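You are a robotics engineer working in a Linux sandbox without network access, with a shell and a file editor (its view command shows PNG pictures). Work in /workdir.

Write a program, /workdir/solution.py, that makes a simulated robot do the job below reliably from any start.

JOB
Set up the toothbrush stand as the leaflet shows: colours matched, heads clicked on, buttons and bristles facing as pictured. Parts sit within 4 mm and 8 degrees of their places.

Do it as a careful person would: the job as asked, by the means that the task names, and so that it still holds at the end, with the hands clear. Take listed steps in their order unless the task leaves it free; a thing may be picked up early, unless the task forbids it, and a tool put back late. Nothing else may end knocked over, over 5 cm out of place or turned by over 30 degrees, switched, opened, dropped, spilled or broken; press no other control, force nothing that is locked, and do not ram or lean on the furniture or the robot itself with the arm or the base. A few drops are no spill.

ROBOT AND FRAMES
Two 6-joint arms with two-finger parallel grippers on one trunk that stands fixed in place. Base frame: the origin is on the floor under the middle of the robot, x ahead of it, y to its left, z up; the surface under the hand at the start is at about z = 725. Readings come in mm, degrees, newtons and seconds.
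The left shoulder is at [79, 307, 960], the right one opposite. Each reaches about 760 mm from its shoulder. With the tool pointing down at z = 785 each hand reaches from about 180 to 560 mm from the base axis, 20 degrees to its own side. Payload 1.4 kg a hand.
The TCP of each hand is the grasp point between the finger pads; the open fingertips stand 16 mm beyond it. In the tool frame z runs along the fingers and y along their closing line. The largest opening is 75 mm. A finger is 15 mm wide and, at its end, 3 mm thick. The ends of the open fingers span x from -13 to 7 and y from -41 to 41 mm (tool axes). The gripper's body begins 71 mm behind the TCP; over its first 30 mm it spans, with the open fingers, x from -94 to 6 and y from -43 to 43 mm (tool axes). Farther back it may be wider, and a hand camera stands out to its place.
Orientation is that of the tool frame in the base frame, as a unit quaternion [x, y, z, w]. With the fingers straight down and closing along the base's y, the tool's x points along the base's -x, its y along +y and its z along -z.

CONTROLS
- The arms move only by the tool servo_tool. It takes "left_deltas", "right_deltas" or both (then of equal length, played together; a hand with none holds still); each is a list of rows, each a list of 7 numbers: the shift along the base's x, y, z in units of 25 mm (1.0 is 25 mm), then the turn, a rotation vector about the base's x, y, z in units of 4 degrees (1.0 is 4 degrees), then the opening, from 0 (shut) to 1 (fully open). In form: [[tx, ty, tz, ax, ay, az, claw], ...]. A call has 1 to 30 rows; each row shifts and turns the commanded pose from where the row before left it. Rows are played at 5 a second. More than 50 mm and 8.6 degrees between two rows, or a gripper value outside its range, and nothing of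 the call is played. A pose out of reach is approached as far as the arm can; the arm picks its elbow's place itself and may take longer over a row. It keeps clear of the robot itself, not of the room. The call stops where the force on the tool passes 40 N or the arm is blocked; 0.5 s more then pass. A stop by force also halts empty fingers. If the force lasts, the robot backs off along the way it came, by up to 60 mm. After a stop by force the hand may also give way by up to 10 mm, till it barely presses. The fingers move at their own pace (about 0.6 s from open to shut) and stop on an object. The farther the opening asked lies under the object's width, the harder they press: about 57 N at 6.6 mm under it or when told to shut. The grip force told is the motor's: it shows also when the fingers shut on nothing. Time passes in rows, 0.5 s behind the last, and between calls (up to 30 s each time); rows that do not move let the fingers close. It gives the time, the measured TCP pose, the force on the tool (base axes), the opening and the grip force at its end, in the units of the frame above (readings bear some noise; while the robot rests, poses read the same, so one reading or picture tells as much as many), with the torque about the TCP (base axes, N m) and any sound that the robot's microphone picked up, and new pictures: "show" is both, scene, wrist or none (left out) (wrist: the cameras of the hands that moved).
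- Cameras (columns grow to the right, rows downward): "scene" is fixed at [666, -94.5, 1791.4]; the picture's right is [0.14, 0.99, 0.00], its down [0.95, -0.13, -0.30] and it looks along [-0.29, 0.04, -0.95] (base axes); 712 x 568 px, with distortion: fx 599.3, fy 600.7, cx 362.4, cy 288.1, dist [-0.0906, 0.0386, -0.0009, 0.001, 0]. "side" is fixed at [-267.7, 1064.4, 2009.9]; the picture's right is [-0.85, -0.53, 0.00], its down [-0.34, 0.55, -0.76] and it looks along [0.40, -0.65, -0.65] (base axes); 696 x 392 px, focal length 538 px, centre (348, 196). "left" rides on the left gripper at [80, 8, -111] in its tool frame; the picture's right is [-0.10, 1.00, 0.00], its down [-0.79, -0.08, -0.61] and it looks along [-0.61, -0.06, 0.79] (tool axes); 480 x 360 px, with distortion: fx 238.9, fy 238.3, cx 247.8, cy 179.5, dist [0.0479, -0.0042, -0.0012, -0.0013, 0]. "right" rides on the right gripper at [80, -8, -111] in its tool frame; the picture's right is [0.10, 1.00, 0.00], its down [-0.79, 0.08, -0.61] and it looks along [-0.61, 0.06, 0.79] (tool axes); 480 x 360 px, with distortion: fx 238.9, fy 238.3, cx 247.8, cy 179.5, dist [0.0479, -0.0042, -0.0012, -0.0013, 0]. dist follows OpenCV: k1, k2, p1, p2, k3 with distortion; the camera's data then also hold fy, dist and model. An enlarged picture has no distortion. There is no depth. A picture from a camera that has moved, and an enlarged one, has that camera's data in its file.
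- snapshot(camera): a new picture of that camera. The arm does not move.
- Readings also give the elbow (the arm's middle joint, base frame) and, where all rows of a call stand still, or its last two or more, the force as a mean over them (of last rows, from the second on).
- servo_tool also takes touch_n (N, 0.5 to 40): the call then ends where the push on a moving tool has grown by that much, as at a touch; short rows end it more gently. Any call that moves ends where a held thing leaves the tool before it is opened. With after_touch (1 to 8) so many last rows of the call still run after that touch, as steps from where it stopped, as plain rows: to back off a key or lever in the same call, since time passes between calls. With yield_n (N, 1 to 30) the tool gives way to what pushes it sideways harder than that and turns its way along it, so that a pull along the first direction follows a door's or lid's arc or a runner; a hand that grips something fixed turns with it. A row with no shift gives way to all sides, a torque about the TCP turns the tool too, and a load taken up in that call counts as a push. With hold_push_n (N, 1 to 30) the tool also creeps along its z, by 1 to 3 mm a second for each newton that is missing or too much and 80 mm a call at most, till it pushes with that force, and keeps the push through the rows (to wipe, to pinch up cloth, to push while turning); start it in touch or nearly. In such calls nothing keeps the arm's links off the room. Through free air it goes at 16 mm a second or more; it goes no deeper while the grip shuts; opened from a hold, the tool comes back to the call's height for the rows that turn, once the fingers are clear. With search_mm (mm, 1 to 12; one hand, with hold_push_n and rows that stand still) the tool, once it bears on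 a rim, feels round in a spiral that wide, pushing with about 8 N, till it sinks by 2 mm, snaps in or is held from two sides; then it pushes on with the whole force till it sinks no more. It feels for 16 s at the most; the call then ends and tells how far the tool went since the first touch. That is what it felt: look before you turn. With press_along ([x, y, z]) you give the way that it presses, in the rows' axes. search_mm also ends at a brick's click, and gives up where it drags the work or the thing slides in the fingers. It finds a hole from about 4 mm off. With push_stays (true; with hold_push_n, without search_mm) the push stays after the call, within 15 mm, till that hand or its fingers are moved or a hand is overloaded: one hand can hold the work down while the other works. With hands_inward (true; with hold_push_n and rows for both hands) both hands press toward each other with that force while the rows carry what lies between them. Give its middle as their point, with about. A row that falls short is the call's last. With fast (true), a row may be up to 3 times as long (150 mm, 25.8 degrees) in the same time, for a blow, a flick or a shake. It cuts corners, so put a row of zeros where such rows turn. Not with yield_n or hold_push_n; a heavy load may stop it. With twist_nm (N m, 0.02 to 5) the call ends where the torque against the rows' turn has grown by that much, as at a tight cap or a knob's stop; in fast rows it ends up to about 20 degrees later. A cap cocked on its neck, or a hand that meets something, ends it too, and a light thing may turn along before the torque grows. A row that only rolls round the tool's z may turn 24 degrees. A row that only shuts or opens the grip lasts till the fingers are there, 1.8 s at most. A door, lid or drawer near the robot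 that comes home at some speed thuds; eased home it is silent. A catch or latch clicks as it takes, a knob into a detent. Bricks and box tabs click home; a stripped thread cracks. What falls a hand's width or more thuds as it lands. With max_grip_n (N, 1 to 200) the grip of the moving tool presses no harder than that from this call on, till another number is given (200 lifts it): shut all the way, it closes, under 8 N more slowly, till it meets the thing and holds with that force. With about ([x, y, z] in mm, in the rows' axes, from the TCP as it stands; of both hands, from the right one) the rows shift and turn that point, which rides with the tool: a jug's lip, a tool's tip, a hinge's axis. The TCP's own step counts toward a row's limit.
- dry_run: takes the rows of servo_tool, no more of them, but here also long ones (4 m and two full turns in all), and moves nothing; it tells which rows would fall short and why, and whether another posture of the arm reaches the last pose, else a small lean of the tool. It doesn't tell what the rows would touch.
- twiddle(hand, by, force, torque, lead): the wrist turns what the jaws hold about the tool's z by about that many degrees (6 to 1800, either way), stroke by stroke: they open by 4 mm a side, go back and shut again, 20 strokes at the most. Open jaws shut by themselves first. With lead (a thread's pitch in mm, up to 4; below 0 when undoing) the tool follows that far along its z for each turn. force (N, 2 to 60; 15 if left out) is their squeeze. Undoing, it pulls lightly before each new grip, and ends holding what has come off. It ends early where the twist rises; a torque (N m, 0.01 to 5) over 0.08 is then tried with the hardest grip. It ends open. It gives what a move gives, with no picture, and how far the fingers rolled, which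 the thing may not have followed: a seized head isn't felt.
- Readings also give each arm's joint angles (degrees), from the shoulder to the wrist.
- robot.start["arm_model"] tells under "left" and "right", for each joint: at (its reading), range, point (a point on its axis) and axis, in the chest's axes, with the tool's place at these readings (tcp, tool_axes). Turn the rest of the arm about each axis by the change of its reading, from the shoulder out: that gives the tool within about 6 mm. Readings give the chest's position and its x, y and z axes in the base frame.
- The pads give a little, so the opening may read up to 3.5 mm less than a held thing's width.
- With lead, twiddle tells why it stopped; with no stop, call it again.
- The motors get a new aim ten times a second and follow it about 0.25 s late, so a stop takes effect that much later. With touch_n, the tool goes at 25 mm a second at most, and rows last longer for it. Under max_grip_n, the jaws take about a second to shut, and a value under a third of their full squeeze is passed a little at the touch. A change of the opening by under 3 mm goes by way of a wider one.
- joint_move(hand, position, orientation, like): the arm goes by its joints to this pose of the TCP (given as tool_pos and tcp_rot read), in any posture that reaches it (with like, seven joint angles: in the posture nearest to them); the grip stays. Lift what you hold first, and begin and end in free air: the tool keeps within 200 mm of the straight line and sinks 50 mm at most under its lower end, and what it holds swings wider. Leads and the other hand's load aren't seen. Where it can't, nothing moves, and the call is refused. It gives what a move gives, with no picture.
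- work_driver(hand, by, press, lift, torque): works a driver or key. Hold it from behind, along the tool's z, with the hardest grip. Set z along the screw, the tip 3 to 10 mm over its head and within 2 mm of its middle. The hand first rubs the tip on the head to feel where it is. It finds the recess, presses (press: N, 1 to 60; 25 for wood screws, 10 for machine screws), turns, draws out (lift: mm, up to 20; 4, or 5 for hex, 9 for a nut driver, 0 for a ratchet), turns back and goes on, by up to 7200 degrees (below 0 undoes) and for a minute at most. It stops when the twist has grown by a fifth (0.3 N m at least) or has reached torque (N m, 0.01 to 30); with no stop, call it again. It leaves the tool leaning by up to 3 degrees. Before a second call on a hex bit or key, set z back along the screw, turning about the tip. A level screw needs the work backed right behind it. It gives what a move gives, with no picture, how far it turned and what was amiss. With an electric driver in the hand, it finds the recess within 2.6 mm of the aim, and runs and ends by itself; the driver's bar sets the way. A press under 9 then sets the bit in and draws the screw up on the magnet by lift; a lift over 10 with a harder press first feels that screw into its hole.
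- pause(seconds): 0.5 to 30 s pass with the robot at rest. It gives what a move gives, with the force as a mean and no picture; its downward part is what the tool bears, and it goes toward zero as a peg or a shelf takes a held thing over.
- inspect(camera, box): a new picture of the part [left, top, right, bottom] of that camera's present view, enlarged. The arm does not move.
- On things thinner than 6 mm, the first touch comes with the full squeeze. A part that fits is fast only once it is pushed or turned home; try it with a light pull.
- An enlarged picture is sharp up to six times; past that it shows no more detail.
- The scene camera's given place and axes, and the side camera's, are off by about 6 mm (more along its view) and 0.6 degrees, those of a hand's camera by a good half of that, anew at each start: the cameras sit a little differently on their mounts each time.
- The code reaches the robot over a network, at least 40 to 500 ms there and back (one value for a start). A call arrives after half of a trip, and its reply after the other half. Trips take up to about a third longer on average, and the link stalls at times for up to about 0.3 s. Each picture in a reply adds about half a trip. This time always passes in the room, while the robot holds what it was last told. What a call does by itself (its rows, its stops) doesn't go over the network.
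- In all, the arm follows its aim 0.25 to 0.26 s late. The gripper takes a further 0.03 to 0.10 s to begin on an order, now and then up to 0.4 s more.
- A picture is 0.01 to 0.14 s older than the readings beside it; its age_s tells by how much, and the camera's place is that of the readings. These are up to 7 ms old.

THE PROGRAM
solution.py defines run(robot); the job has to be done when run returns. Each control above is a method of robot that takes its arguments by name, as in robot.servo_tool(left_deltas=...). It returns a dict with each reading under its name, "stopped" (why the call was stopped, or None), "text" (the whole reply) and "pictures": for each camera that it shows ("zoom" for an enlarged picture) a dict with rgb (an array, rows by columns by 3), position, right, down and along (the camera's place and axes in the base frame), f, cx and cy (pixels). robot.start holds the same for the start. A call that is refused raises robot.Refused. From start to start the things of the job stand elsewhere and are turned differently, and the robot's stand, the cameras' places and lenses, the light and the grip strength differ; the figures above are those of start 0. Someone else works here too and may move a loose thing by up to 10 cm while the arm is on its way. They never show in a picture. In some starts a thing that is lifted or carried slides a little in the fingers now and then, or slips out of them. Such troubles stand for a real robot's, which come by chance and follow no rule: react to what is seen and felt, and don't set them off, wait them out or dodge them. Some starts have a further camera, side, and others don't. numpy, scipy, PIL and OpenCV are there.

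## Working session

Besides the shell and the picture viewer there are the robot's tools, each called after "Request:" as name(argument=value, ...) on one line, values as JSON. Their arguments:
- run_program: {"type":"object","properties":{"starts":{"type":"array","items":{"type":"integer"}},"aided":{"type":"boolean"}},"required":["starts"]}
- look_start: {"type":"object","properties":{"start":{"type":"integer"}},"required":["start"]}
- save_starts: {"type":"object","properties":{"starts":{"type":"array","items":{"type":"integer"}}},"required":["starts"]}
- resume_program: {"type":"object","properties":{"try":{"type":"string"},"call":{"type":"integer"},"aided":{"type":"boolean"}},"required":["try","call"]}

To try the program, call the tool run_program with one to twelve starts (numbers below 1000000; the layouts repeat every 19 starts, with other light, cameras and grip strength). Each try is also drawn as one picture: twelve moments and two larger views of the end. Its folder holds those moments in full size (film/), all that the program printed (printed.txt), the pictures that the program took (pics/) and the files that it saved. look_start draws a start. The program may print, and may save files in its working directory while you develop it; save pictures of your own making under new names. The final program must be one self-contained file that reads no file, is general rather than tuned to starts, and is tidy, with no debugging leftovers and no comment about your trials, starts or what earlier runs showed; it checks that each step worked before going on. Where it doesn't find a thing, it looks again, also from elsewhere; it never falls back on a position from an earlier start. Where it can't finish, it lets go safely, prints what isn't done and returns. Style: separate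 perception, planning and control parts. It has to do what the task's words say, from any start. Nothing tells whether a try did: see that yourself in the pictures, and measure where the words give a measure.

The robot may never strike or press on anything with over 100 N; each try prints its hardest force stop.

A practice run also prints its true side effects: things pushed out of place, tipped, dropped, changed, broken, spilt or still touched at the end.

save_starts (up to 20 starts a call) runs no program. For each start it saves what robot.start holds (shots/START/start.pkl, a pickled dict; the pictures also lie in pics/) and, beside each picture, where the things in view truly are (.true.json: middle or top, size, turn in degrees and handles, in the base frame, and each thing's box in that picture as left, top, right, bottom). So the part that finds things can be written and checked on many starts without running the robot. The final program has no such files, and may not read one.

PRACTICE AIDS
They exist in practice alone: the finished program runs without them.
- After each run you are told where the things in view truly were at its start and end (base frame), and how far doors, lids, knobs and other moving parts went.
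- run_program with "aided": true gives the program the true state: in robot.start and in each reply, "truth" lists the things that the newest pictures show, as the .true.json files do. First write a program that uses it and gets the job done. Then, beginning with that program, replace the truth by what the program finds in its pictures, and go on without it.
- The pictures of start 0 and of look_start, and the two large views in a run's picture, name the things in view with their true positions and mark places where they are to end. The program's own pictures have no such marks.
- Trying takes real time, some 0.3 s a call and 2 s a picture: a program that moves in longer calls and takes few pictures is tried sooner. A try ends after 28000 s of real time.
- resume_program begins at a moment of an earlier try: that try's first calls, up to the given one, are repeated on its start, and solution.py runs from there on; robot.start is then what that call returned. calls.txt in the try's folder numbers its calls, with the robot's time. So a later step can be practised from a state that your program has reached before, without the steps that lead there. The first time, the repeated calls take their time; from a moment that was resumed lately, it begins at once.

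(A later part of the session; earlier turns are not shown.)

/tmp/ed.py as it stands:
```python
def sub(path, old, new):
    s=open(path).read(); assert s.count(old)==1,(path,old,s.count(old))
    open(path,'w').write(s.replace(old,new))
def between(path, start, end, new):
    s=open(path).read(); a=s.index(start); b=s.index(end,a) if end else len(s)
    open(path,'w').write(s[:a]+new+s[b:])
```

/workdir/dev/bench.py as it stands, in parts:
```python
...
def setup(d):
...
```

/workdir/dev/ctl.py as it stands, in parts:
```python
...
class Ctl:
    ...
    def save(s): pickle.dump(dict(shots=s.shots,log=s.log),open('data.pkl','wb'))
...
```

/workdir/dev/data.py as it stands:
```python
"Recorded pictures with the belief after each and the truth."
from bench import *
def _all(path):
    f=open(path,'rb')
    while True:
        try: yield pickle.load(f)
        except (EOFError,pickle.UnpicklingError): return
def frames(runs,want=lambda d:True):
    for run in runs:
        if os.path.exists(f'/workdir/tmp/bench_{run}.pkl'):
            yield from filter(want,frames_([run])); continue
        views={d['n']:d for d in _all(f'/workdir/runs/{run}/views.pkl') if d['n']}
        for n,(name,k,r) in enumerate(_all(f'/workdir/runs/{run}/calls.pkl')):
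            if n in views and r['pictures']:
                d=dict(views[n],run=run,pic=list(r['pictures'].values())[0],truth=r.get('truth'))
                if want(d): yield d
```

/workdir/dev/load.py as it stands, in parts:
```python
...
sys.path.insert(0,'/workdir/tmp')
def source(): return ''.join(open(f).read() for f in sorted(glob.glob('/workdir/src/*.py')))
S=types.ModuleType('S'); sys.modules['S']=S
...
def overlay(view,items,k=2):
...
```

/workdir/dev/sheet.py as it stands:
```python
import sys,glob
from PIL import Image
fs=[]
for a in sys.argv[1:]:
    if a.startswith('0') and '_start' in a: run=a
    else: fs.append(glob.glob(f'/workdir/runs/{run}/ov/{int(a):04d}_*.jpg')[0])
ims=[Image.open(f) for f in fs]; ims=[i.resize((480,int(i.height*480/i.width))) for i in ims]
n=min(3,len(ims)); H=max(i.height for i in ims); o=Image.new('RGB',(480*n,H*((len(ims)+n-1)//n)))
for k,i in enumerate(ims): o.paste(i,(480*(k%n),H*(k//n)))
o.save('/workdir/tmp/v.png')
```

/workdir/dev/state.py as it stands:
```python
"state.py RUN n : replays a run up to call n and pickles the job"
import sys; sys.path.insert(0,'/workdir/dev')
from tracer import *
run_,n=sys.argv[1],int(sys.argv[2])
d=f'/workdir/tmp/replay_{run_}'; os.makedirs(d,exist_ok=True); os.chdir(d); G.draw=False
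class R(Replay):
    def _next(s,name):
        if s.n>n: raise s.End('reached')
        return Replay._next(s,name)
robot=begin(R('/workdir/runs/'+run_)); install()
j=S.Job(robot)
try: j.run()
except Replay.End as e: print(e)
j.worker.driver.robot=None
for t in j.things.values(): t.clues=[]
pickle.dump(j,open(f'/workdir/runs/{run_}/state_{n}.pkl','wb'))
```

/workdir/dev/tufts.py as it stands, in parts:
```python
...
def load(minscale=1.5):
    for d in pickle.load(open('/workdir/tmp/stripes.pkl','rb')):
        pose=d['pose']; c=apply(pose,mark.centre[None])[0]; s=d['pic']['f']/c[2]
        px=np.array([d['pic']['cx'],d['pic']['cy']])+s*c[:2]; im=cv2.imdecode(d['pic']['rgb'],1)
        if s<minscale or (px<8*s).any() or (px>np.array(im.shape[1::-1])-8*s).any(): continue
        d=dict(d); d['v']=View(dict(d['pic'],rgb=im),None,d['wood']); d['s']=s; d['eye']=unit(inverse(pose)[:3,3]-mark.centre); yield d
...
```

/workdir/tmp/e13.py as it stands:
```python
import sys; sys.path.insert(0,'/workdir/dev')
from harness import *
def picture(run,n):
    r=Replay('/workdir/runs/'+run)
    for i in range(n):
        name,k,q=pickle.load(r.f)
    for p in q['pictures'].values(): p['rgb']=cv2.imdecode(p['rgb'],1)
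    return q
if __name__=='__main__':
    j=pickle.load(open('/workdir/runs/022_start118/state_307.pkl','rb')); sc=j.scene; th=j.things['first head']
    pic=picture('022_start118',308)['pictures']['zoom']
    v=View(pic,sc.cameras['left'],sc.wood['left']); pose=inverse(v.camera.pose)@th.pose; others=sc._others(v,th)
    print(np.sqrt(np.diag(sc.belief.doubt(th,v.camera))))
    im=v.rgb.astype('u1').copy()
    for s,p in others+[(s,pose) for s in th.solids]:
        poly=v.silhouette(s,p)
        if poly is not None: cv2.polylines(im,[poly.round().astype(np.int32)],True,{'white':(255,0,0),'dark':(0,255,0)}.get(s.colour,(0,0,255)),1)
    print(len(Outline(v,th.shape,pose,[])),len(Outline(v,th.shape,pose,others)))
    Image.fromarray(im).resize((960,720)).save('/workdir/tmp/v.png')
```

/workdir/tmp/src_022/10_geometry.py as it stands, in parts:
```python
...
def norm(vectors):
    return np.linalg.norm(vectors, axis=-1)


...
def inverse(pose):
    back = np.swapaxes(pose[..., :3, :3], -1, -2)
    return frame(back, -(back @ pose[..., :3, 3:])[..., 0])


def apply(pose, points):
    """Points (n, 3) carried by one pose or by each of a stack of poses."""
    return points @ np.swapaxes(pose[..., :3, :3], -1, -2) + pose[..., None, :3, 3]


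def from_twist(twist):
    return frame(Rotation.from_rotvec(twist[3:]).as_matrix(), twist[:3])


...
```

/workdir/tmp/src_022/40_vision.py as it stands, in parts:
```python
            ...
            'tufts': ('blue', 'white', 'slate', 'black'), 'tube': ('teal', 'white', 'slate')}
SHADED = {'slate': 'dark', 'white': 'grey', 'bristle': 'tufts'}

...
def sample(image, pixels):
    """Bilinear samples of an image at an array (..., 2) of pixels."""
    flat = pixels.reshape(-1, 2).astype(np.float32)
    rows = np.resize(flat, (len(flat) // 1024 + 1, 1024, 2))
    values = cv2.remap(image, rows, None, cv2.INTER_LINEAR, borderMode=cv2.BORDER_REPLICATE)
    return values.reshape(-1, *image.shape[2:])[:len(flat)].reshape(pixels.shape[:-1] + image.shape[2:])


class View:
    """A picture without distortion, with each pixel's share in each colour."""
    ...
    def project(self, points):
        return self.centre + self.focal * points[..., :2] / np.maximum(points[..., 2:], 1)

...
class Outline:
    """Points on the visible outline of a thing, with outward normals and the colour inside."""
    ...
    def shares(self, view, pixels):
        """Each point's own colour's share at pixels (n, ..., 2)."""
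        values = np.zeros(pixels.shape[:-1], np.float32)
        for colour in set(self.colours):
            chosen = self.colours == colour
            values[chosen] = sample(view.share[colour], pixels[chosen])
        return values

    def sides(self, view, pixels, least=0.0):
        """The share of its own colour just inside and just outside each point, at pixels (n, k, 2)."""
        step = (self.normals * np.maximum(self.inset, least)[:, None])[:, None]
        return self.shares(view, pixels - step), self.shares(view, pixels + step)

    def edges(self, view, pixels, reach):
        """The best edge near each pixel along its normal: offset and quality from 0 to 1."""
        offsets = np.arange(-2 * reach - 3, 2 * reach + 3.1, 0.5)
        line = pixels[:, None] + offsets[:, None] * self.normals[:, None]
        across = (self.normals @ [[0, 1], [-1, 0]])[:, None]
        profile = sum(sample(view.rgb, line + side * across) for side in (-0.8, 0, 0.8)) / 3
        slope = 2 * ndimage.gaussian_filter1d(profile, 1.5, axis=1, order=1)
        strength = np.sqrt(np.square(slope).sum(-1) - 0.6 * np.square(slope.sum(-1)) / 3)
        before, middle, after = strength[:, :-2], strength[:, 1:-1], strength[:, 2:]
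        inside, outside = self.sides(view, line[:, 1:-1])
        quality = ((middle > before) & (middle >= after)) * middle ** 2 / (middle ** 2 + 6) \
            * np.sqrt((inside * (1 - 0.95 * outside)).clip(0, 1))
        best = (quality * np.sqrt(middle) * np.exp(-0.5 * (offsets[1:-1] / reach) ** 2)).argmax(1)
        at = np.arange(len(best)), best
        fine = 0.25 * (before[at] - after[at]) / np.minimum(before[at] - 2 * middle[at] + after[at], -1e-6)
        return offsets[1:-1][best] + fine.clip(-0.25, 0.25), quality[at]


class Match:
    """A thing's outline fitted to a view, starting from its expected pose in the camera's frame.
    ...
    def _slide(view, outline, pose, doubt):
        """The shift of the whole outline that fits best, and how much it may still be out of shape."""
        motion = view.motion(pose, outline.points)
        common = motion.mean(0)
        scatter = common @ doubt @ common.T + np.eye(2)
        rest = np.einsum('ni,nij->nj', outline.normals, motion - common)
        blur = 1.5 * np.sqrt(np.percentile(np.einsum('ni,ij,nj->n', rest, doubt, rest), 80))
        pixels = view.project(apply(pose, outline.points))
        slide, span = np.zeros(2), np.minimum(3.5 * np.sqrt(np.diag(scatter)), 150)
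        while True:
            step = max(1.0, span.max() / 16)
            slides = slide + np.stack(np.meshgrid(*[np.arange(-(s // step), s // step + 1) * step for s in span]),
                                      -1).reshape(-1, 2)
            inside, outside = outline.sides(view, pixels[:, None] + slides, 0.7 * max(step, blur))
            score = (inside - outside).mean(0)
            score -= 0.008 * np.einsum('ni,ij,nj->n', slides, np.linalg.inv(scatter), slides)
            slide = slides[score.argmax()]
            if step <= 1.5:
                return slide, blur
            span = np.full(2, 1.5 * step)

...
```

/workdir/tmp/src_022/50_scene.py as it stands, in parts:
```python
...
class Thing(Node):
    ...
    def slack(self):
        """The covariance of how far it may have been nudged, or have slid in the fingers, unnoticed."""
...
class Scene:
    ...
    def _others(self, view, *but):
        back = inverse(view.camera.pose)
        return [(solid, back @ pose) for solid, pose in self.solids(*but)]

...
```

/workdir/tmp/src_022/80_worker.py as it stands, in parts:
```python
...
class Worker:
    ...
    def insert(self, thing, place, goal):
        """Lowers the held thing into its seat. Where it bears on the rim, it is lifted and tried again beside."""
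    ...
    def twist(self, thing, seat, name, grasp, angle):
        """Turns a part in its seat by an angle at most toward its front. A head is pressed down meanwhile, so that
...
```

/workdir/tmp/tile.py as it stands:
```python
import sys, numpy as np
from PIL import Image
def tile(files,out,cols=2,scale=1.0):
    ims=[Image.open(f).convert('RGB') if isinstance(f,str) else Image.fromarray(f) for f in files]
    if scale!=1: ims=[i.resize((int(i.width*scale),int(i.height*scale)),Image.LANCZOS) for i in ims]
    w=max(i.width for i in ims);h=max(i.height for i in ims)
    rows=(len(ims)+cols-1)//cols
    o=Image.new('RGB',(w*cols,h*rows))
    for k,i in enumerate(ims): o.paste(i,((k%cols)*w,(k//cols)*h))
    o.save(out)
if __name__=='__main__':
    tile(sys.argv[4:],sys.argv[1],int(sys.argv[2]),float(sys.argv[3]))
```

View /workdir/tmp/v.png

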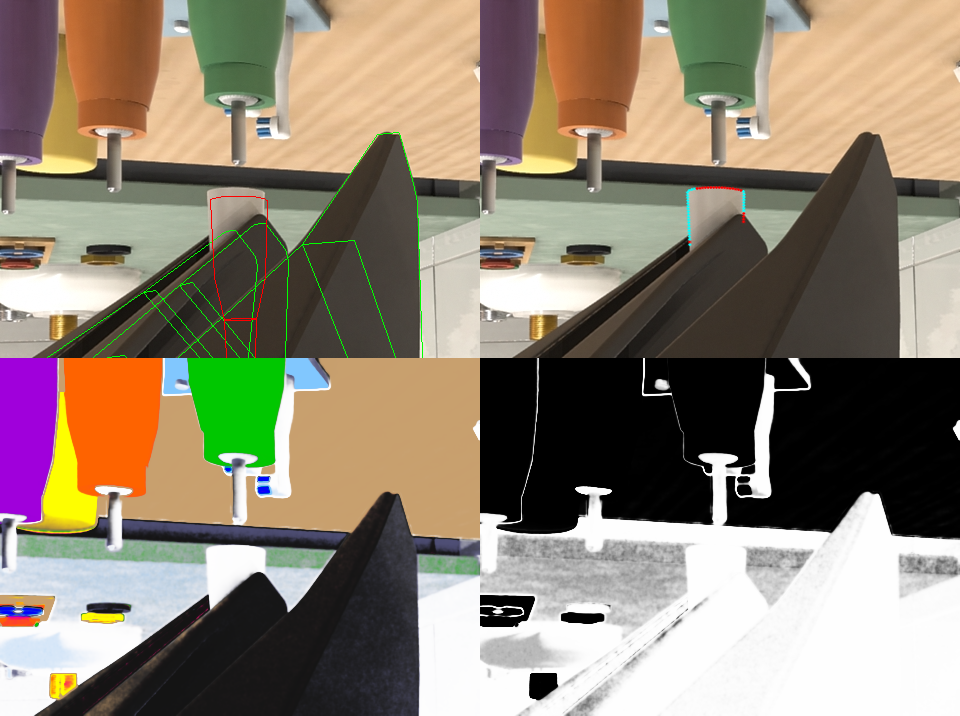

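```bash
cd /workdir; cat dev/searchtest.py; for d in runs/01[789]* runs/02*; do echo -n "$d: "; grep -E "snap'|PUT .* head|TWIST .* head" $d/log.txt | grep -v "move rel" | sed -E "s/.*snap.*/S/; s/.*TWIST.*/t/; s/.*PUT.*, (9[0-9][0-9]|[0-9]*)\.0\], 'yaw.*/P\1/" | tr '\n' ' '; echo; done
```

```text
"searchtest.py RUN name from to : runs the search on recorded views"
from data import *
import time
def run(run,name,a,b,draw=False):
    sc=None; th=None
    for d in frames([run],lambda d:a<=d['n']<=b):
        if sc is None:
            sc=Scene.__new__(Scene); sc.belief=Belief(); sc.count=5; sc.things={}; sc.hands={}
            cam=sc.belief.add(Node('cam',np.eye(4)),np.zeros(6))
            kind,label=(name.split()[::-1]+[None])[:2]; th=sc.belief.add(Thing(kind,label),np.zeros(6)); th.seen=1
        v,back,nodes,others=setup(d); v.camera=cam; sc.belief.reset(cam,None,d['cam'],d['camdoubt']); sc.edges=d['edges']; sc.count+=1
        for t in nodes: t.known=t.name not in d['lost']; t.seen=1
        sc.things={t.name:t for t in nodes if t.name!=name}; sc.things[name]=th
        sc._others=lambda view,*but:others(next((t for t in nodes if t.name==name),None))
        t0=time.time()
        if th.known: sc._follow(v,th)
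        sc._search(v,th)
        if th.seen==sc.count:
            T=d['truth'] or []; T=T['things'] if isinstance(T,dict) else T; m=apply(th.pose,th.middle[None])[0]
            c=min([x for x in T if x['name']==KEY[th.kind]],key=lambda x:norm(x['centre']-m),default=None)
            print('  ',d['n'],d['name'],'z'*d['zoom'],m.round(),f'lean {lean_of(th.pose):.0f}','glimpsed' if th.glimpsed else 'SURE',c and (c['centre'],c['tilt']),f'{time.time()-t0:.1f}s')
            if not th.glimpsed: return
CASES=[('017_start101','purple handle',125,135),('017_start101','purple ring',261,272),('017_start101','third head',465,480),('017_start101','dispenser',540,550),
('017_start104','beaker',57,70),('017_start104','orange handle',134,146),('017_start104','orange ring',286,296),('017_start104','first head',413,466),('017_start104','green handle',560,690),('017_start104','orange handle',770,790),('017_start104','second head',770,805),
('017_start105','orange handle',70,80),('017_start105','green ring',136,146),('017_start105','third head',293,330),('017_start105','beaker',395,425),
('017_start106','orange ring',257,285),('017_start106','third head',500,520),('017_start106','third head',598,690),('017_start106','dispenser',700,710)]
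if __name__=='__main__':
    for c in (CASES[eval('np.s_[%s]'%sys.argv[1])] if len(sys.argv)>1 else CASES): print(c,flush=True); run(*c)
runs/017_start101: S P903 t P903 S P903 S P903 t P903 
runs/017_start104: S P760 S P734 t t t t P760 
runs/017_start105: S P903 
runs/017_start106: S P903 S P903 P760 
runs/018_start107: S P903 S P903 
runs/018_start108: P732 S P903 t P903 S P903 t P903 S P903 
runs/018_start109: S P903 S P903 t P903 t P903 S P903 
runs/018_start110: S P903 t t P903 P732 S P903 t P903 S P903 t P903 
runs/019_start102: S P903 t P903 t P903 t P903 t P903 t P903 t P903 
runs/019_start107: S P903 t P903 t P903 t P903 t P903 t P903 t P903 
runs/019_start110: S P903 t P903 t P903 t P903 t P903 t P903 t P903 
runs/020_start107: P910 t S P903 P909 t t t t 
runs/020_start108: P909 t S P903 P732 P909 t t S P903 t P903 
runs/020_start109: P909 t S P903 P909 t S P903 t P903 
runs/021_start107: S P903 t P903 S P903 
runs/021_start108: S P903 t P903 t P903 S P903 
runs/021_start109: S P903 t P903 t P903 S P903 
runs/021_start110: S P903 t P903 t P903 t P903 S P903 
runs/022_start115: S P903 S P903 S P903 
runs/022_start116: S P903 t P903 S P903 S P903 
runs/022_start117: S P903 S P903 S P903 
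runs/022_start118: P732 S P903 t P903 t P903 S P903 S P903 
runs/022_start120: S P903 S P903 S P903 
runs/022_start123: P733 P733 S P903 t P903 t P903 S P903 S P903 t P903 
runs/022_start130: S S P903 
runs/022_start132: S P903 S P903 S P903 
```

```bash
cd /workdir; cat dev/data.py
```

```text
"Recorded pictures with the belief after each and the truth."
from bench import *
def _all(path):
    f=open(path,'rb')
    while True:
        try: yield pickle.load(f)
        except (EOFError,pickle.UnpicklingError): return
def frames(runs,want=lambda d:True):
    for run in runs:
        if os.path.exists(f'/workdir/tmp/bench_{run}.pkl'):
            yield from filter(want,frames_([run])); continue
        views={d['n']:d for d in _all(f'/workdir/runs/{run}/views.pkl') if d['n']}
        for n,(name,k,r) in enumerate(_all(f'/workdir/runs/{run}/calls.pkl')):
            if n in views and r['pictures']:
                d=dict(views[n],run=run,pic=list(r['pictures'].values())[0],truth=r.get('truth'))
                if want(d): yield d
```

```bash
cd /workdir; cat dev/bench.py | head -50; ls -la tmp/bench_* | head; df -h /workdir | tail -1
```

```text
"bench.py [kinds]: matches on the dumped pictures, by kind"
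from load import *
import collections
KEY={'stand':'toothbrush stand','holder':'handle holder','rack':'brush head rack','dispenser':'toothpaste dispenser','beaker':'rinsing beaker','handle':'toothbrush handle','ring':'marker ring','head':'brush head'}
def frames_(runs,zoom=None):
    for run in runs:
        for d in pickle.load(open(f'/workdir/tmp/bench_{run}.pkl','rb')):
            if zoom is not None and d['zoom']!=zoom: continue
            d['run']=run; yield d
_T={}
def setup(d):
    v=View(dict(d['pic'],rgb=cv2.imdecode(d['pic']['rgb'],1)),None,d['wood']); back=inverse(d['cam']); nodes=[]
    for n,(kind,label,pose,faced,par) in d['things'].items():
        t=_T.get(n) or _T.setdefault(n,Thing(kind,label)); t.local,t.faced,t.par=pose,faced,par; nodes.append(t)
    hands=[]
    for n,(e,r,o) in d['hands'].items():
        h=_T.get(n) or _T.setdefault(n,Hand(n,r)); h.errors,h.reading,h.opening=e,r,o; hands.append(h)
    others=lambda t:[(s,back@p) for x in nodes+hands if x is not t for s,p in x.placed()]
    return v,back,nodes,others
def truth(d,t):
    T=d['truth'] or []; T=T['things'] if isinstance(T,dict) else T
    c=[x for x in T if x['name']==KEY[t.kind] and norm(np.array(x['centre'][:2])-t.pose[:2,3])<22]
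    return min(c,key=lambda x:norm(np.array(x['centre'][:2])-t.pose[:2,3])) if c else None
RUNS=['013_start38','013_start36','013_start30','013_start21']
if __name__=='__main__':
    kinds=sys.argv[1].split(','); st=collections.defaultdict(list)
    for i,d in enumerate(frames_(RUNS)):
        if i%int((sys.argv+['1'])[2]): continue
        if not any(k in kinds for k,*_ in d['things'].values()): continue
        v,back,nodes,others=setup(d)
        for t in nodes:
            if t.kind not in kinds: continue
            m=Match(v,t.shape,back@t.pose,np.diag(spread(1,1,.7,6 if t.kind in('head','handle') else 1)**2),others(t))
            if m.count<20: continue
            tr=truth(d,t); e=wrap(yaw_of(t.pose@from_twist(m.twist))-tr['yaw']) if tr and not t.round else np.nan
            sd=np.sqrt(np.linalg.inv(m.information+np.diag(spread(1,1,.7,60)**-2))[5,5])/DEG
            st[t.kind,'held' if t.par in HANDS else '','zoom' if d['zoom'] else '',d['name'] in HANDS].append((m.support,m.count,e,sd,d['n'],int(d['run'][-2:])))
    for k,a in sorted(st.items()):
        a=np.array(a); ok=(a[:,0]>.75)&(a[:,3]<3)&np.isfinite(a[:,2])
        print(k,len(a),'support',np.percentile(a[:,0],(10,25,50)).round(2),'count',np.median(a[:,1]),'yaw',ok.sum(),np.percentile(a[ok,2],(2,16,50,84,98)).round(1) if ok.any() else '',np.median(a[ok,3]).round(1) if ok.any() else '')
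    pickle.dump(dict(st),open('/workdir/tmp/bench_out.pkl','wb'))
-rw-r--r-- 1 agent agent 53693765 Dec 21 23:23 tmp/bench_013_start21.pkl
-rw-r--r-- 1 agent agent 38936429 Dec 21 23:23 tmp/bench_013_start30.pkl
-rw-r--r-- 1 agent agent 44518620 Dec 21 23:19 tmp/bench_013_start36.pkl
-rw-r--r-- 1 agent agent 58297111 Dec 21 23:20 tmp/bench_013_start38.pkl
-rw-r--r-- 1 agent agent    62415 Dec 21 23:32 tmp/bench_out.pkl
/dev/vda        252G   11G   71G  14% /
```

```bash
cd /workdir; cat > /tmp/p1.py <<'E'
import sys; sys.path.insert(0,'/workdir/dev')
from ed import *
V='/workdir/src/40_vision.py'
sub(V,'''    def edges(self, view, pixels, reach):''','''    def contrast(self, view, pixels, least):
        """How much more of its own colour is inside than outside. Between two greys, a step in shade counts too."""
        inside, outside = self.sides(view, pixels, least)
        grey = self.colours == 'grey'
        if grey.any():
            step = (self.normals * np.maximum(self.inset, least)[:, None])[grey, None]
            change = sample(view.features, pixels[grey] + step) - sample(view.features, pixels[grey] - step)
            change = np.square(change / np.float32((0.05, 0.05, 0.15))).sum(-1)
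            outside[grey] *= 1 - STEP * inside[grey] * change / (1 + change)
        return inside - outside

    def edges(self, view, pixels, reach):''')
sub(V,'''            inside, outside = outline.sides(view, pixels[:, None] + slides, 0.7 * max(step, blur))
            score = (inside - outside).mean(0)
''','''            score = outline.contrast(view, pixels[:, None] + slides, 0.7 * max(step, blur)).mean(0)
''')
sub(V,"SHADED = {","STEP = 0.5\nSHADED = {")
E
python3 /tmp/p1.py; cat > dev/paletest.py <<'E'
"paletest.py kind held|free : matches from perturbed poses on recorded views"
from data import *
import time
kind,held=sys.argv[1],sys.argv[2]=='held'; every=int(sys.argv[3])
SKIP={'022_start118':(304,445),'022_start130':(321,9999),'022_start123':(351,450)}
RUNS=['022_start115','022_start116','022_start117','022_start118','022_start120','022_start123','022_start130','022_start132','021_start107','021_start108','021_start109','021_start110']
def want(d):
    a,b=SKIP.get(d['run'],(0,0))
    return d['n']%every==0 and not a<d['n']<b and d['name'] in HANDS and any(k==kind and (par in HANDS)==held for k,_,_,_,par in d['things'].values())
rows=[]; rnd=np.random.default_rng(0); dev=np.array([2,2,2,2*DEG,2*DEG,3*DEG])
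for d in frames(RUNS,want):
    v,back,nodes,others=setup(d)
    for t in nodes:
        if t.kind!=kind or (t.par in HANDS)!=held or t.name in d['lost']: continue
        o=others(t); true=back@t.pose
        if len(Outline(v,t.shape,true,o))<20: continue
        probe=np.array([[0,0,5.]])
        for k in range(3):
            pose=true@from_twist(rnd.normal(0,dev)); row=[int(d['run'][-3:]),d['n'],t.par==d['name']]
            for S.STEP in (0,0.3,0.5,0.8):
                m=Match(v,t.shape,pose,np.diag(dev**2),o)
                if m.count<12: row+=[0,0,0,0,0]; continue
                err=norm(v.project(apply(pose@from_twist(m.twist),probe))-v.project(apply(true,probe)))[0]*true[2,3]/v.focal
                err0=norm(v.project(apply(pose,probe))-v.project(apply(true,probe)))[0]*true[2,3]/v.focal
                row+=[m.surprise<25 and m.support>(0.6 if m.certain else 0.75),err,m.surprise,m.found.sum()/len(m.outline),err0]
            rows.append(row)
A=np.array(rows,float); np.save(f'/workdir/tmp/pale_{kind}_{sys.argv[2]}.npy',A)
for own in (0,1):
  B=A[A[:,2]==own]
  if not len(B): continue
  for i,s in enumerate((0,0.3,0.5,0.8)):
    ok,err,sur,share,e0=B[:,3+5*i:8+5*i].T; ok=ok>0; ok2=ok&(sur<25*np.minimum(1,(share/0.6)**2))
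    print('own' if own else 'other',len(B),'step',s,*[f'| accepted {o.mean():.3f} good {(o&(err<1.2)).mean():.3f} bad {(o&(err>2.5)&(err>e0)).mean():.4f} vbad {(o&(err>4)&(err>e0)).mean():.4f}' for o in (ok,ok2)])
E
cd dev; (time python3 paletest.py head held 1) > ../tmp/o1.txt 2>&1 & cd /workdir/dev; (time python3 paletest.py head free 14) > ../tmp/o2.txt 2>&1; wait; cat ../tmp/o1.txt ../tmp/o2.txt
```

```text
other 408 step 0 | accepted 0.596 good 0.537 bad 0.0343 vbad 0.0245 | accepted 0.581 good 0.534 bad 0.0245 vbad 0.0147
other 408 step 0.3 | accepted 0.591 good 0.551 bad 0.0196 vbad 0.0147 | accepted 0.578 good 0.549 bad 0.0123 vbad 0.0074
other 408 step 0.5 | accepted 0.586 good 0.559 bad 0.0123 vbad 0.0049 | accepted 0.583 good 0.556 bad 0.0123 vbad 0.0049
other 408 step 0.8 | accepted 0.591 good 0.566 bad 0.0074 vbad 0.0049 | accepted 0.586 good 0.564 bad 0.0074 vbad 0.0049
own 720 step 0 | accepted 0.983 good 0.974 bad 0.0056 vbad 0.0042 | accepted 0.983 good 0.974 bad 0.0056 vbad 0.0042
own 720 step 0.3 | accepted 0.982 good 0.972 bad 0.0056 vbad 0.0042 | accepted 0.982 good 0.972 bad 0.0056 vbad 0.0042
own 720 step 0.5 | accepted 0.982 good 0.974 bad 0.0042 vbad 0.0028 | accepted 0.982 good 0.974 bad 0.0042 vbad 0.0028
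own 720 step 0.8 | accepted 0.985 good 0.982 bad 0.0014 vbad 0.0014 | accepted 0.985 good 0.982 bad 0.0014 vbad 0.0014

real	3m56.658s
user	3m53.631s
sys	0m1.310s
other 378 step 0 | accepted 0.894 good 0.765 bad 0.0185 vbad 0.0106 | accepted 0.886 good 0.762 bad 0.0159 vbad 0.0079
other 378 step 0.3 | accepted 0.894 good 0.765 bad 0.0159 vbad 0.0132 | accepted 0.886 good 0.762 bad 0.0132 vbad 0.0106
other 378 step 0.5 | accepted 0.894 good 0.762 bad 0.0159 vbad 0.0106 | accepted 0.886 good 0.762 bad 0.0106 vbad 0.0079
other 378 step 0.8 | accepted 0.899 good 0.767 bad 0.0185 vbad 0.0106 | accepted 0.892 good 0.767 bad 0.0132 vbad 0.0079

real	1m39.444s
user	1m36.631s
sys	0m0.855s
```

```bash
cd /workdir; cat > /tmp/p1.py <<'E'
import sys; sys.path.insert(0,'/workdir/dev')
from ed import *
V='/workdir/src/40_vision.py'
between(V,"    def sides(self, view, pixels, least=0.0):","    def edges(self, view, pixels, reach):",'''    def sides(self, view, pixels, least=0.0, keen=0.0):
        """The share of its own colour just inside and just outside each point, at pixels (n, k, 2). Between two
        greys, a step in shade takes up to keen off the outer share."""
        step = (self.normals * np.maximum(self.inset, least)[:, None])[:, None]
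        inside, outside, grey = self.shares(view, pixels - step), self.shares(view, pixels + step), self.colours == 'grey'
        if keen and grey.any():
            change = sample(view.features, (pixels + step)[grey]) - sample(view.features, (pixels - step)[grey])
            change = np.square(change / np.float32((0.05, 0.05, 0.15))).sum(-1)
            outside[grey] *= 1 - keen * inside[grey] * change / (1 + change)
        return inside, outside

''')
sub(V,'''            score = outline.contrast(view, pixels[:, None] + slides, 0.7 * max(step, blur)).mean(0)
''','''            inside, outside = outline.sides(view, pixels[:, None] + slides, 0.7 * max(step, blur), keen=0.8)
            score = (inside - outside).mean(0)
''')
sub(V,"inside, outside = self.sides(view, line[:, 1:-1])","inside, outside = self.sides(view, line[:, 1:-1], keen=STEP)")
sub(V,"STEP = 0.5","STEP = 0")
E
python3 /tmp/p1.py; sed -i 's/(0,0.3,0.5,0.8)/(0,0.05,0.15,0.5)/' dev/paletest.py; cd dev; (time python3 paletest.py head held 1) > ../tmp/o1.txt 2>&1 & cd /workdir/dev; (time python3 paletest.py head free 14; python3 paletest.py dispenser held 1) > ../tmp/o2.txt 2>&1; wait; cat ../tmp/o1.txt ../tmp/o2.txt
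```

```text
other 408 step 0 | accepted 0.591 good 0.566 bad 0.0074 vbad 0.0049 | accepted 0.586 good 0.564 bad 0.0074 vbad 0.0049
other 408 step 0.05 | accepted 0.669 good 0.596 bad 0.0441 vbad 0.0319 | accepted 0.667 good 0.596 bad 0.0417 vbad 0.0294
other 408 step 0.15 | accepted 0.775 good 0.598 bad 0.1275 vbad 0.1176 | accepted 0.762 good 0.598 bad 0.1152 vbad 0.1054
other 408 step 0.5 | accepted 0.841 good 0.605 bad 0.1887 vbad 0.1765 | accepted 0.828 good 0.605 bad 0.1789 vbad 0.1667
own 720 step 0 | accepted 0.985 good 0.982 bad 0.0014 vbad 0.0014 | accepted 0.985 good 0.982 bad 0.0014 vbad 0.0014
own 720 step 0.05 | accepted 0.996 good 0.988 bad 0.0042 vbad 0.0014 | accepted 0.996 good 0.988 bad 0.0042 vbad 0.0014
own 720 step 0.15 | accepted 0.994 good 0.986 bad 0.0042 vbad 0.0014 | accepted 0.994 good 0.986 bad 0.0042 vbad 0.0014
own 720 step 0.5 | accepted 0.996 good 0.988 bad 0.0042 vbad 0.0014 | accepted 0.996 good 0.988 bad 0.0042 vbad 0.0014

real	4m32.665s
user	4m27.958s
sys	0m1.093s
other 378 step 0 | accepted 0.899 good 0.767 bad 0.0185 vbad 0.0106 | accepted 0.892 good 0.767 bad 0.0132 vbad 0.0079
other 378 step 0.05 | accepted 0.976 good 0.831 bad 0.0265 vbad 0.0132 | accepted 0.974 good 0.831 bad 0.0238 vbad 0.0106
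other 378 step 0.15 | accepted 0.984 good 0.833 bad 0.0265 vbad 0.0132 | accepted 0.981 good 0.833 bad 0.0238 vbad 0.0106
other 378 step 0.5 | accepted 0.992 good 0.854 bad 0.0238 vbad 0.0132 | accepted 0.992 good 0.854 bad 0.0238 vbad 0.0132

real	1m44.457s
user	1m41.773s
sys	0m0.748s
own 168 step 0 | accepted 0.857 good 0.827 bad 0.0060 vbad 0.0000 | accepted 0.857 good 0.827 bad 0.0060 vbad 0.0000
own 168 step 0.05 | accepted 0.863 good 0.821 bad 0.0119 vbad 0.0000 | accepted 0.863 good 0.821 bad 0.0119 vbad 0.0000
own 168 step 0.15 | accepted 0.857 good 0.821 bad 0.0060 vbad 0.0000 | accepted 0.857 good 0.821 bad 0.0060 vbad 0.0000
own 168 step 0.5 | accepted 0.857 good 0.815 bad 0.0060 vbad 0.0000 | accepted 0.857 good 0.815 bad 0.0060 vbad 0.0000
```

```bash
cd /workdir; cat > /tmp/p1.py <<'E'
import sys; sys.path.insert(0,'/workdir/dev')
from ed import *
V='/workdir/src/40_vision.py'
sub(V,"inside, outside = self.sides(view, line[:, 1:-1], keen=STEP)","inside, outside = self.sides(view, line[:, 1:-1])")
sub(V,"STEP = 0\n","")
E
python3 /tmp/p1.py; python3 - <<'E'
import numpy as np,subprocess
A=np.load('/workdir/tmp/pale_head_held.npy'); B=A[A[:,2]==0]
ks={}
for r in B: ks.setdefault((int(r[0]),int(r[1])),[]).append(r[3])
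bad=[k for k,v in ks.items() if not any(v)]; out=[]; last=(0,0)
for k in bad:
    if k[0]!=last[0] or k[1]-last[1]>20: out.append(k)
    last=k
print(len(ks),len(bad),out)
args=[]
for r,n in out[:12]: args+=[('022' if r>110 else '021')+f'_start{r}',str(n)]
subprocess.run(['python3','/workdir/dev/sheet.py']+args)
E
```

```text
136 52 [(115, 404), (117, 298), (117, 344), (117, 396), (132, 375), (107, 180), (109, 172)]
```

View /workdir/tmp/v.png

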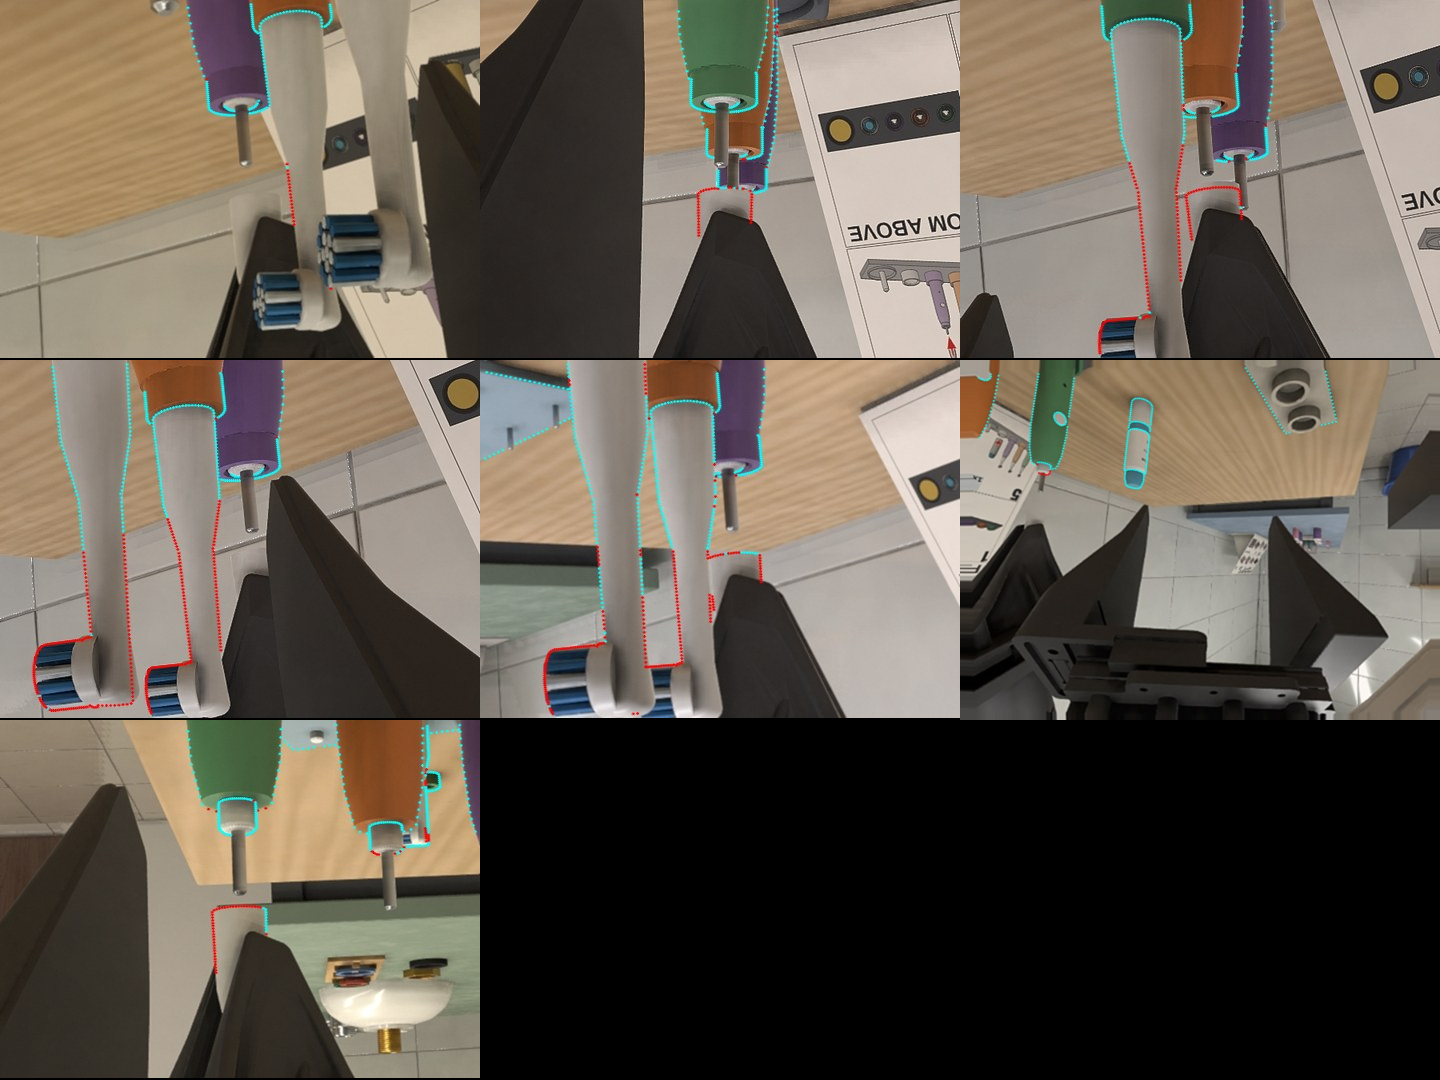

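```bash
cd /workdir; sed -i "s#glob.glob('/workdir/src/\*.py')#glob.glob(os.environ.get('SRC','/workdir/src')+'/*.py')#g" dev/load.py; SRC=/workdir/tmp/src_022 python3 dev/state.py 022_start123 351; cat > tmp/e15.py <<'E'
from e13 import *
j=pickle.load(open('/workdir/runs/022_start123/state_351.pkl','rb')); sc=j.scene; th=j.things['first head']
ims=[]
pic=picture('022_start123',352)['pictures']['right']
v=View(pic,sc.cameras['right'],sc.wood['right']); pose=inverse(v.camera.pose)@th.pose; others=sc._others(v,th)
doubt=sc.belief.doubt(th,v.camera); print(np.sqrt(np.diag(doubt)),sc.count,th.seen)
for k in (0,1,9):
    m=Match(v,th.shape,pose,doubt+k*th.slack(),others); print(k,m.count,m.found.sum(),round(m.support,2),round(m.surprise,1),m.twist[:3],m.twist[3:]/DEG,len(m.outline),m.certain,m.filled)
    ims.append(overlay(v,[(m,pose@from_twist(m.twist))],4)[400:1200,760:1260])
Image.fromarray(np.hstack(ims)).save('/workdir/tmp/v.png')
E
cd tmp; SRC=/workdir/tmp/src_022 python3 e15.py; python3 e15.py
```

```text
reached
[0.46 1.47 1.47 0.04 0.01 0.04] 175 175
0 32 24 0.75 0.1 [-0.12 -0.14  0.24] [0.12 0.11 0.05] 39 True 0.82354766
1 31 24 0.77 0.1 [-0.11 -0.51  0.51] [0.45 0.2  0.18] 38 False 0.8221622
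9 35 29 0.83 0.8 [-0.35  4.55 -1.4 ] [14.75  0.03 -2.45] 41 False 0.97860634
[0.46 1.47 1.47 0.04 0.01 0.04] 175 175
0 32 24 0.75 0.1 [-0.12 -0.14  0.24] [0.12 0.11 0.05] 39 True 0.82354766
1 31 24 0.77 0.1 [-0.11 -0.51  0.51] [0.45 0.2  0.18] 38 False 0.8221622
9 94 8 0.09 51.3 [  1.45 -33.17  43.56] [62.7  -5.97 -1.75] 121 True 0.275732
```

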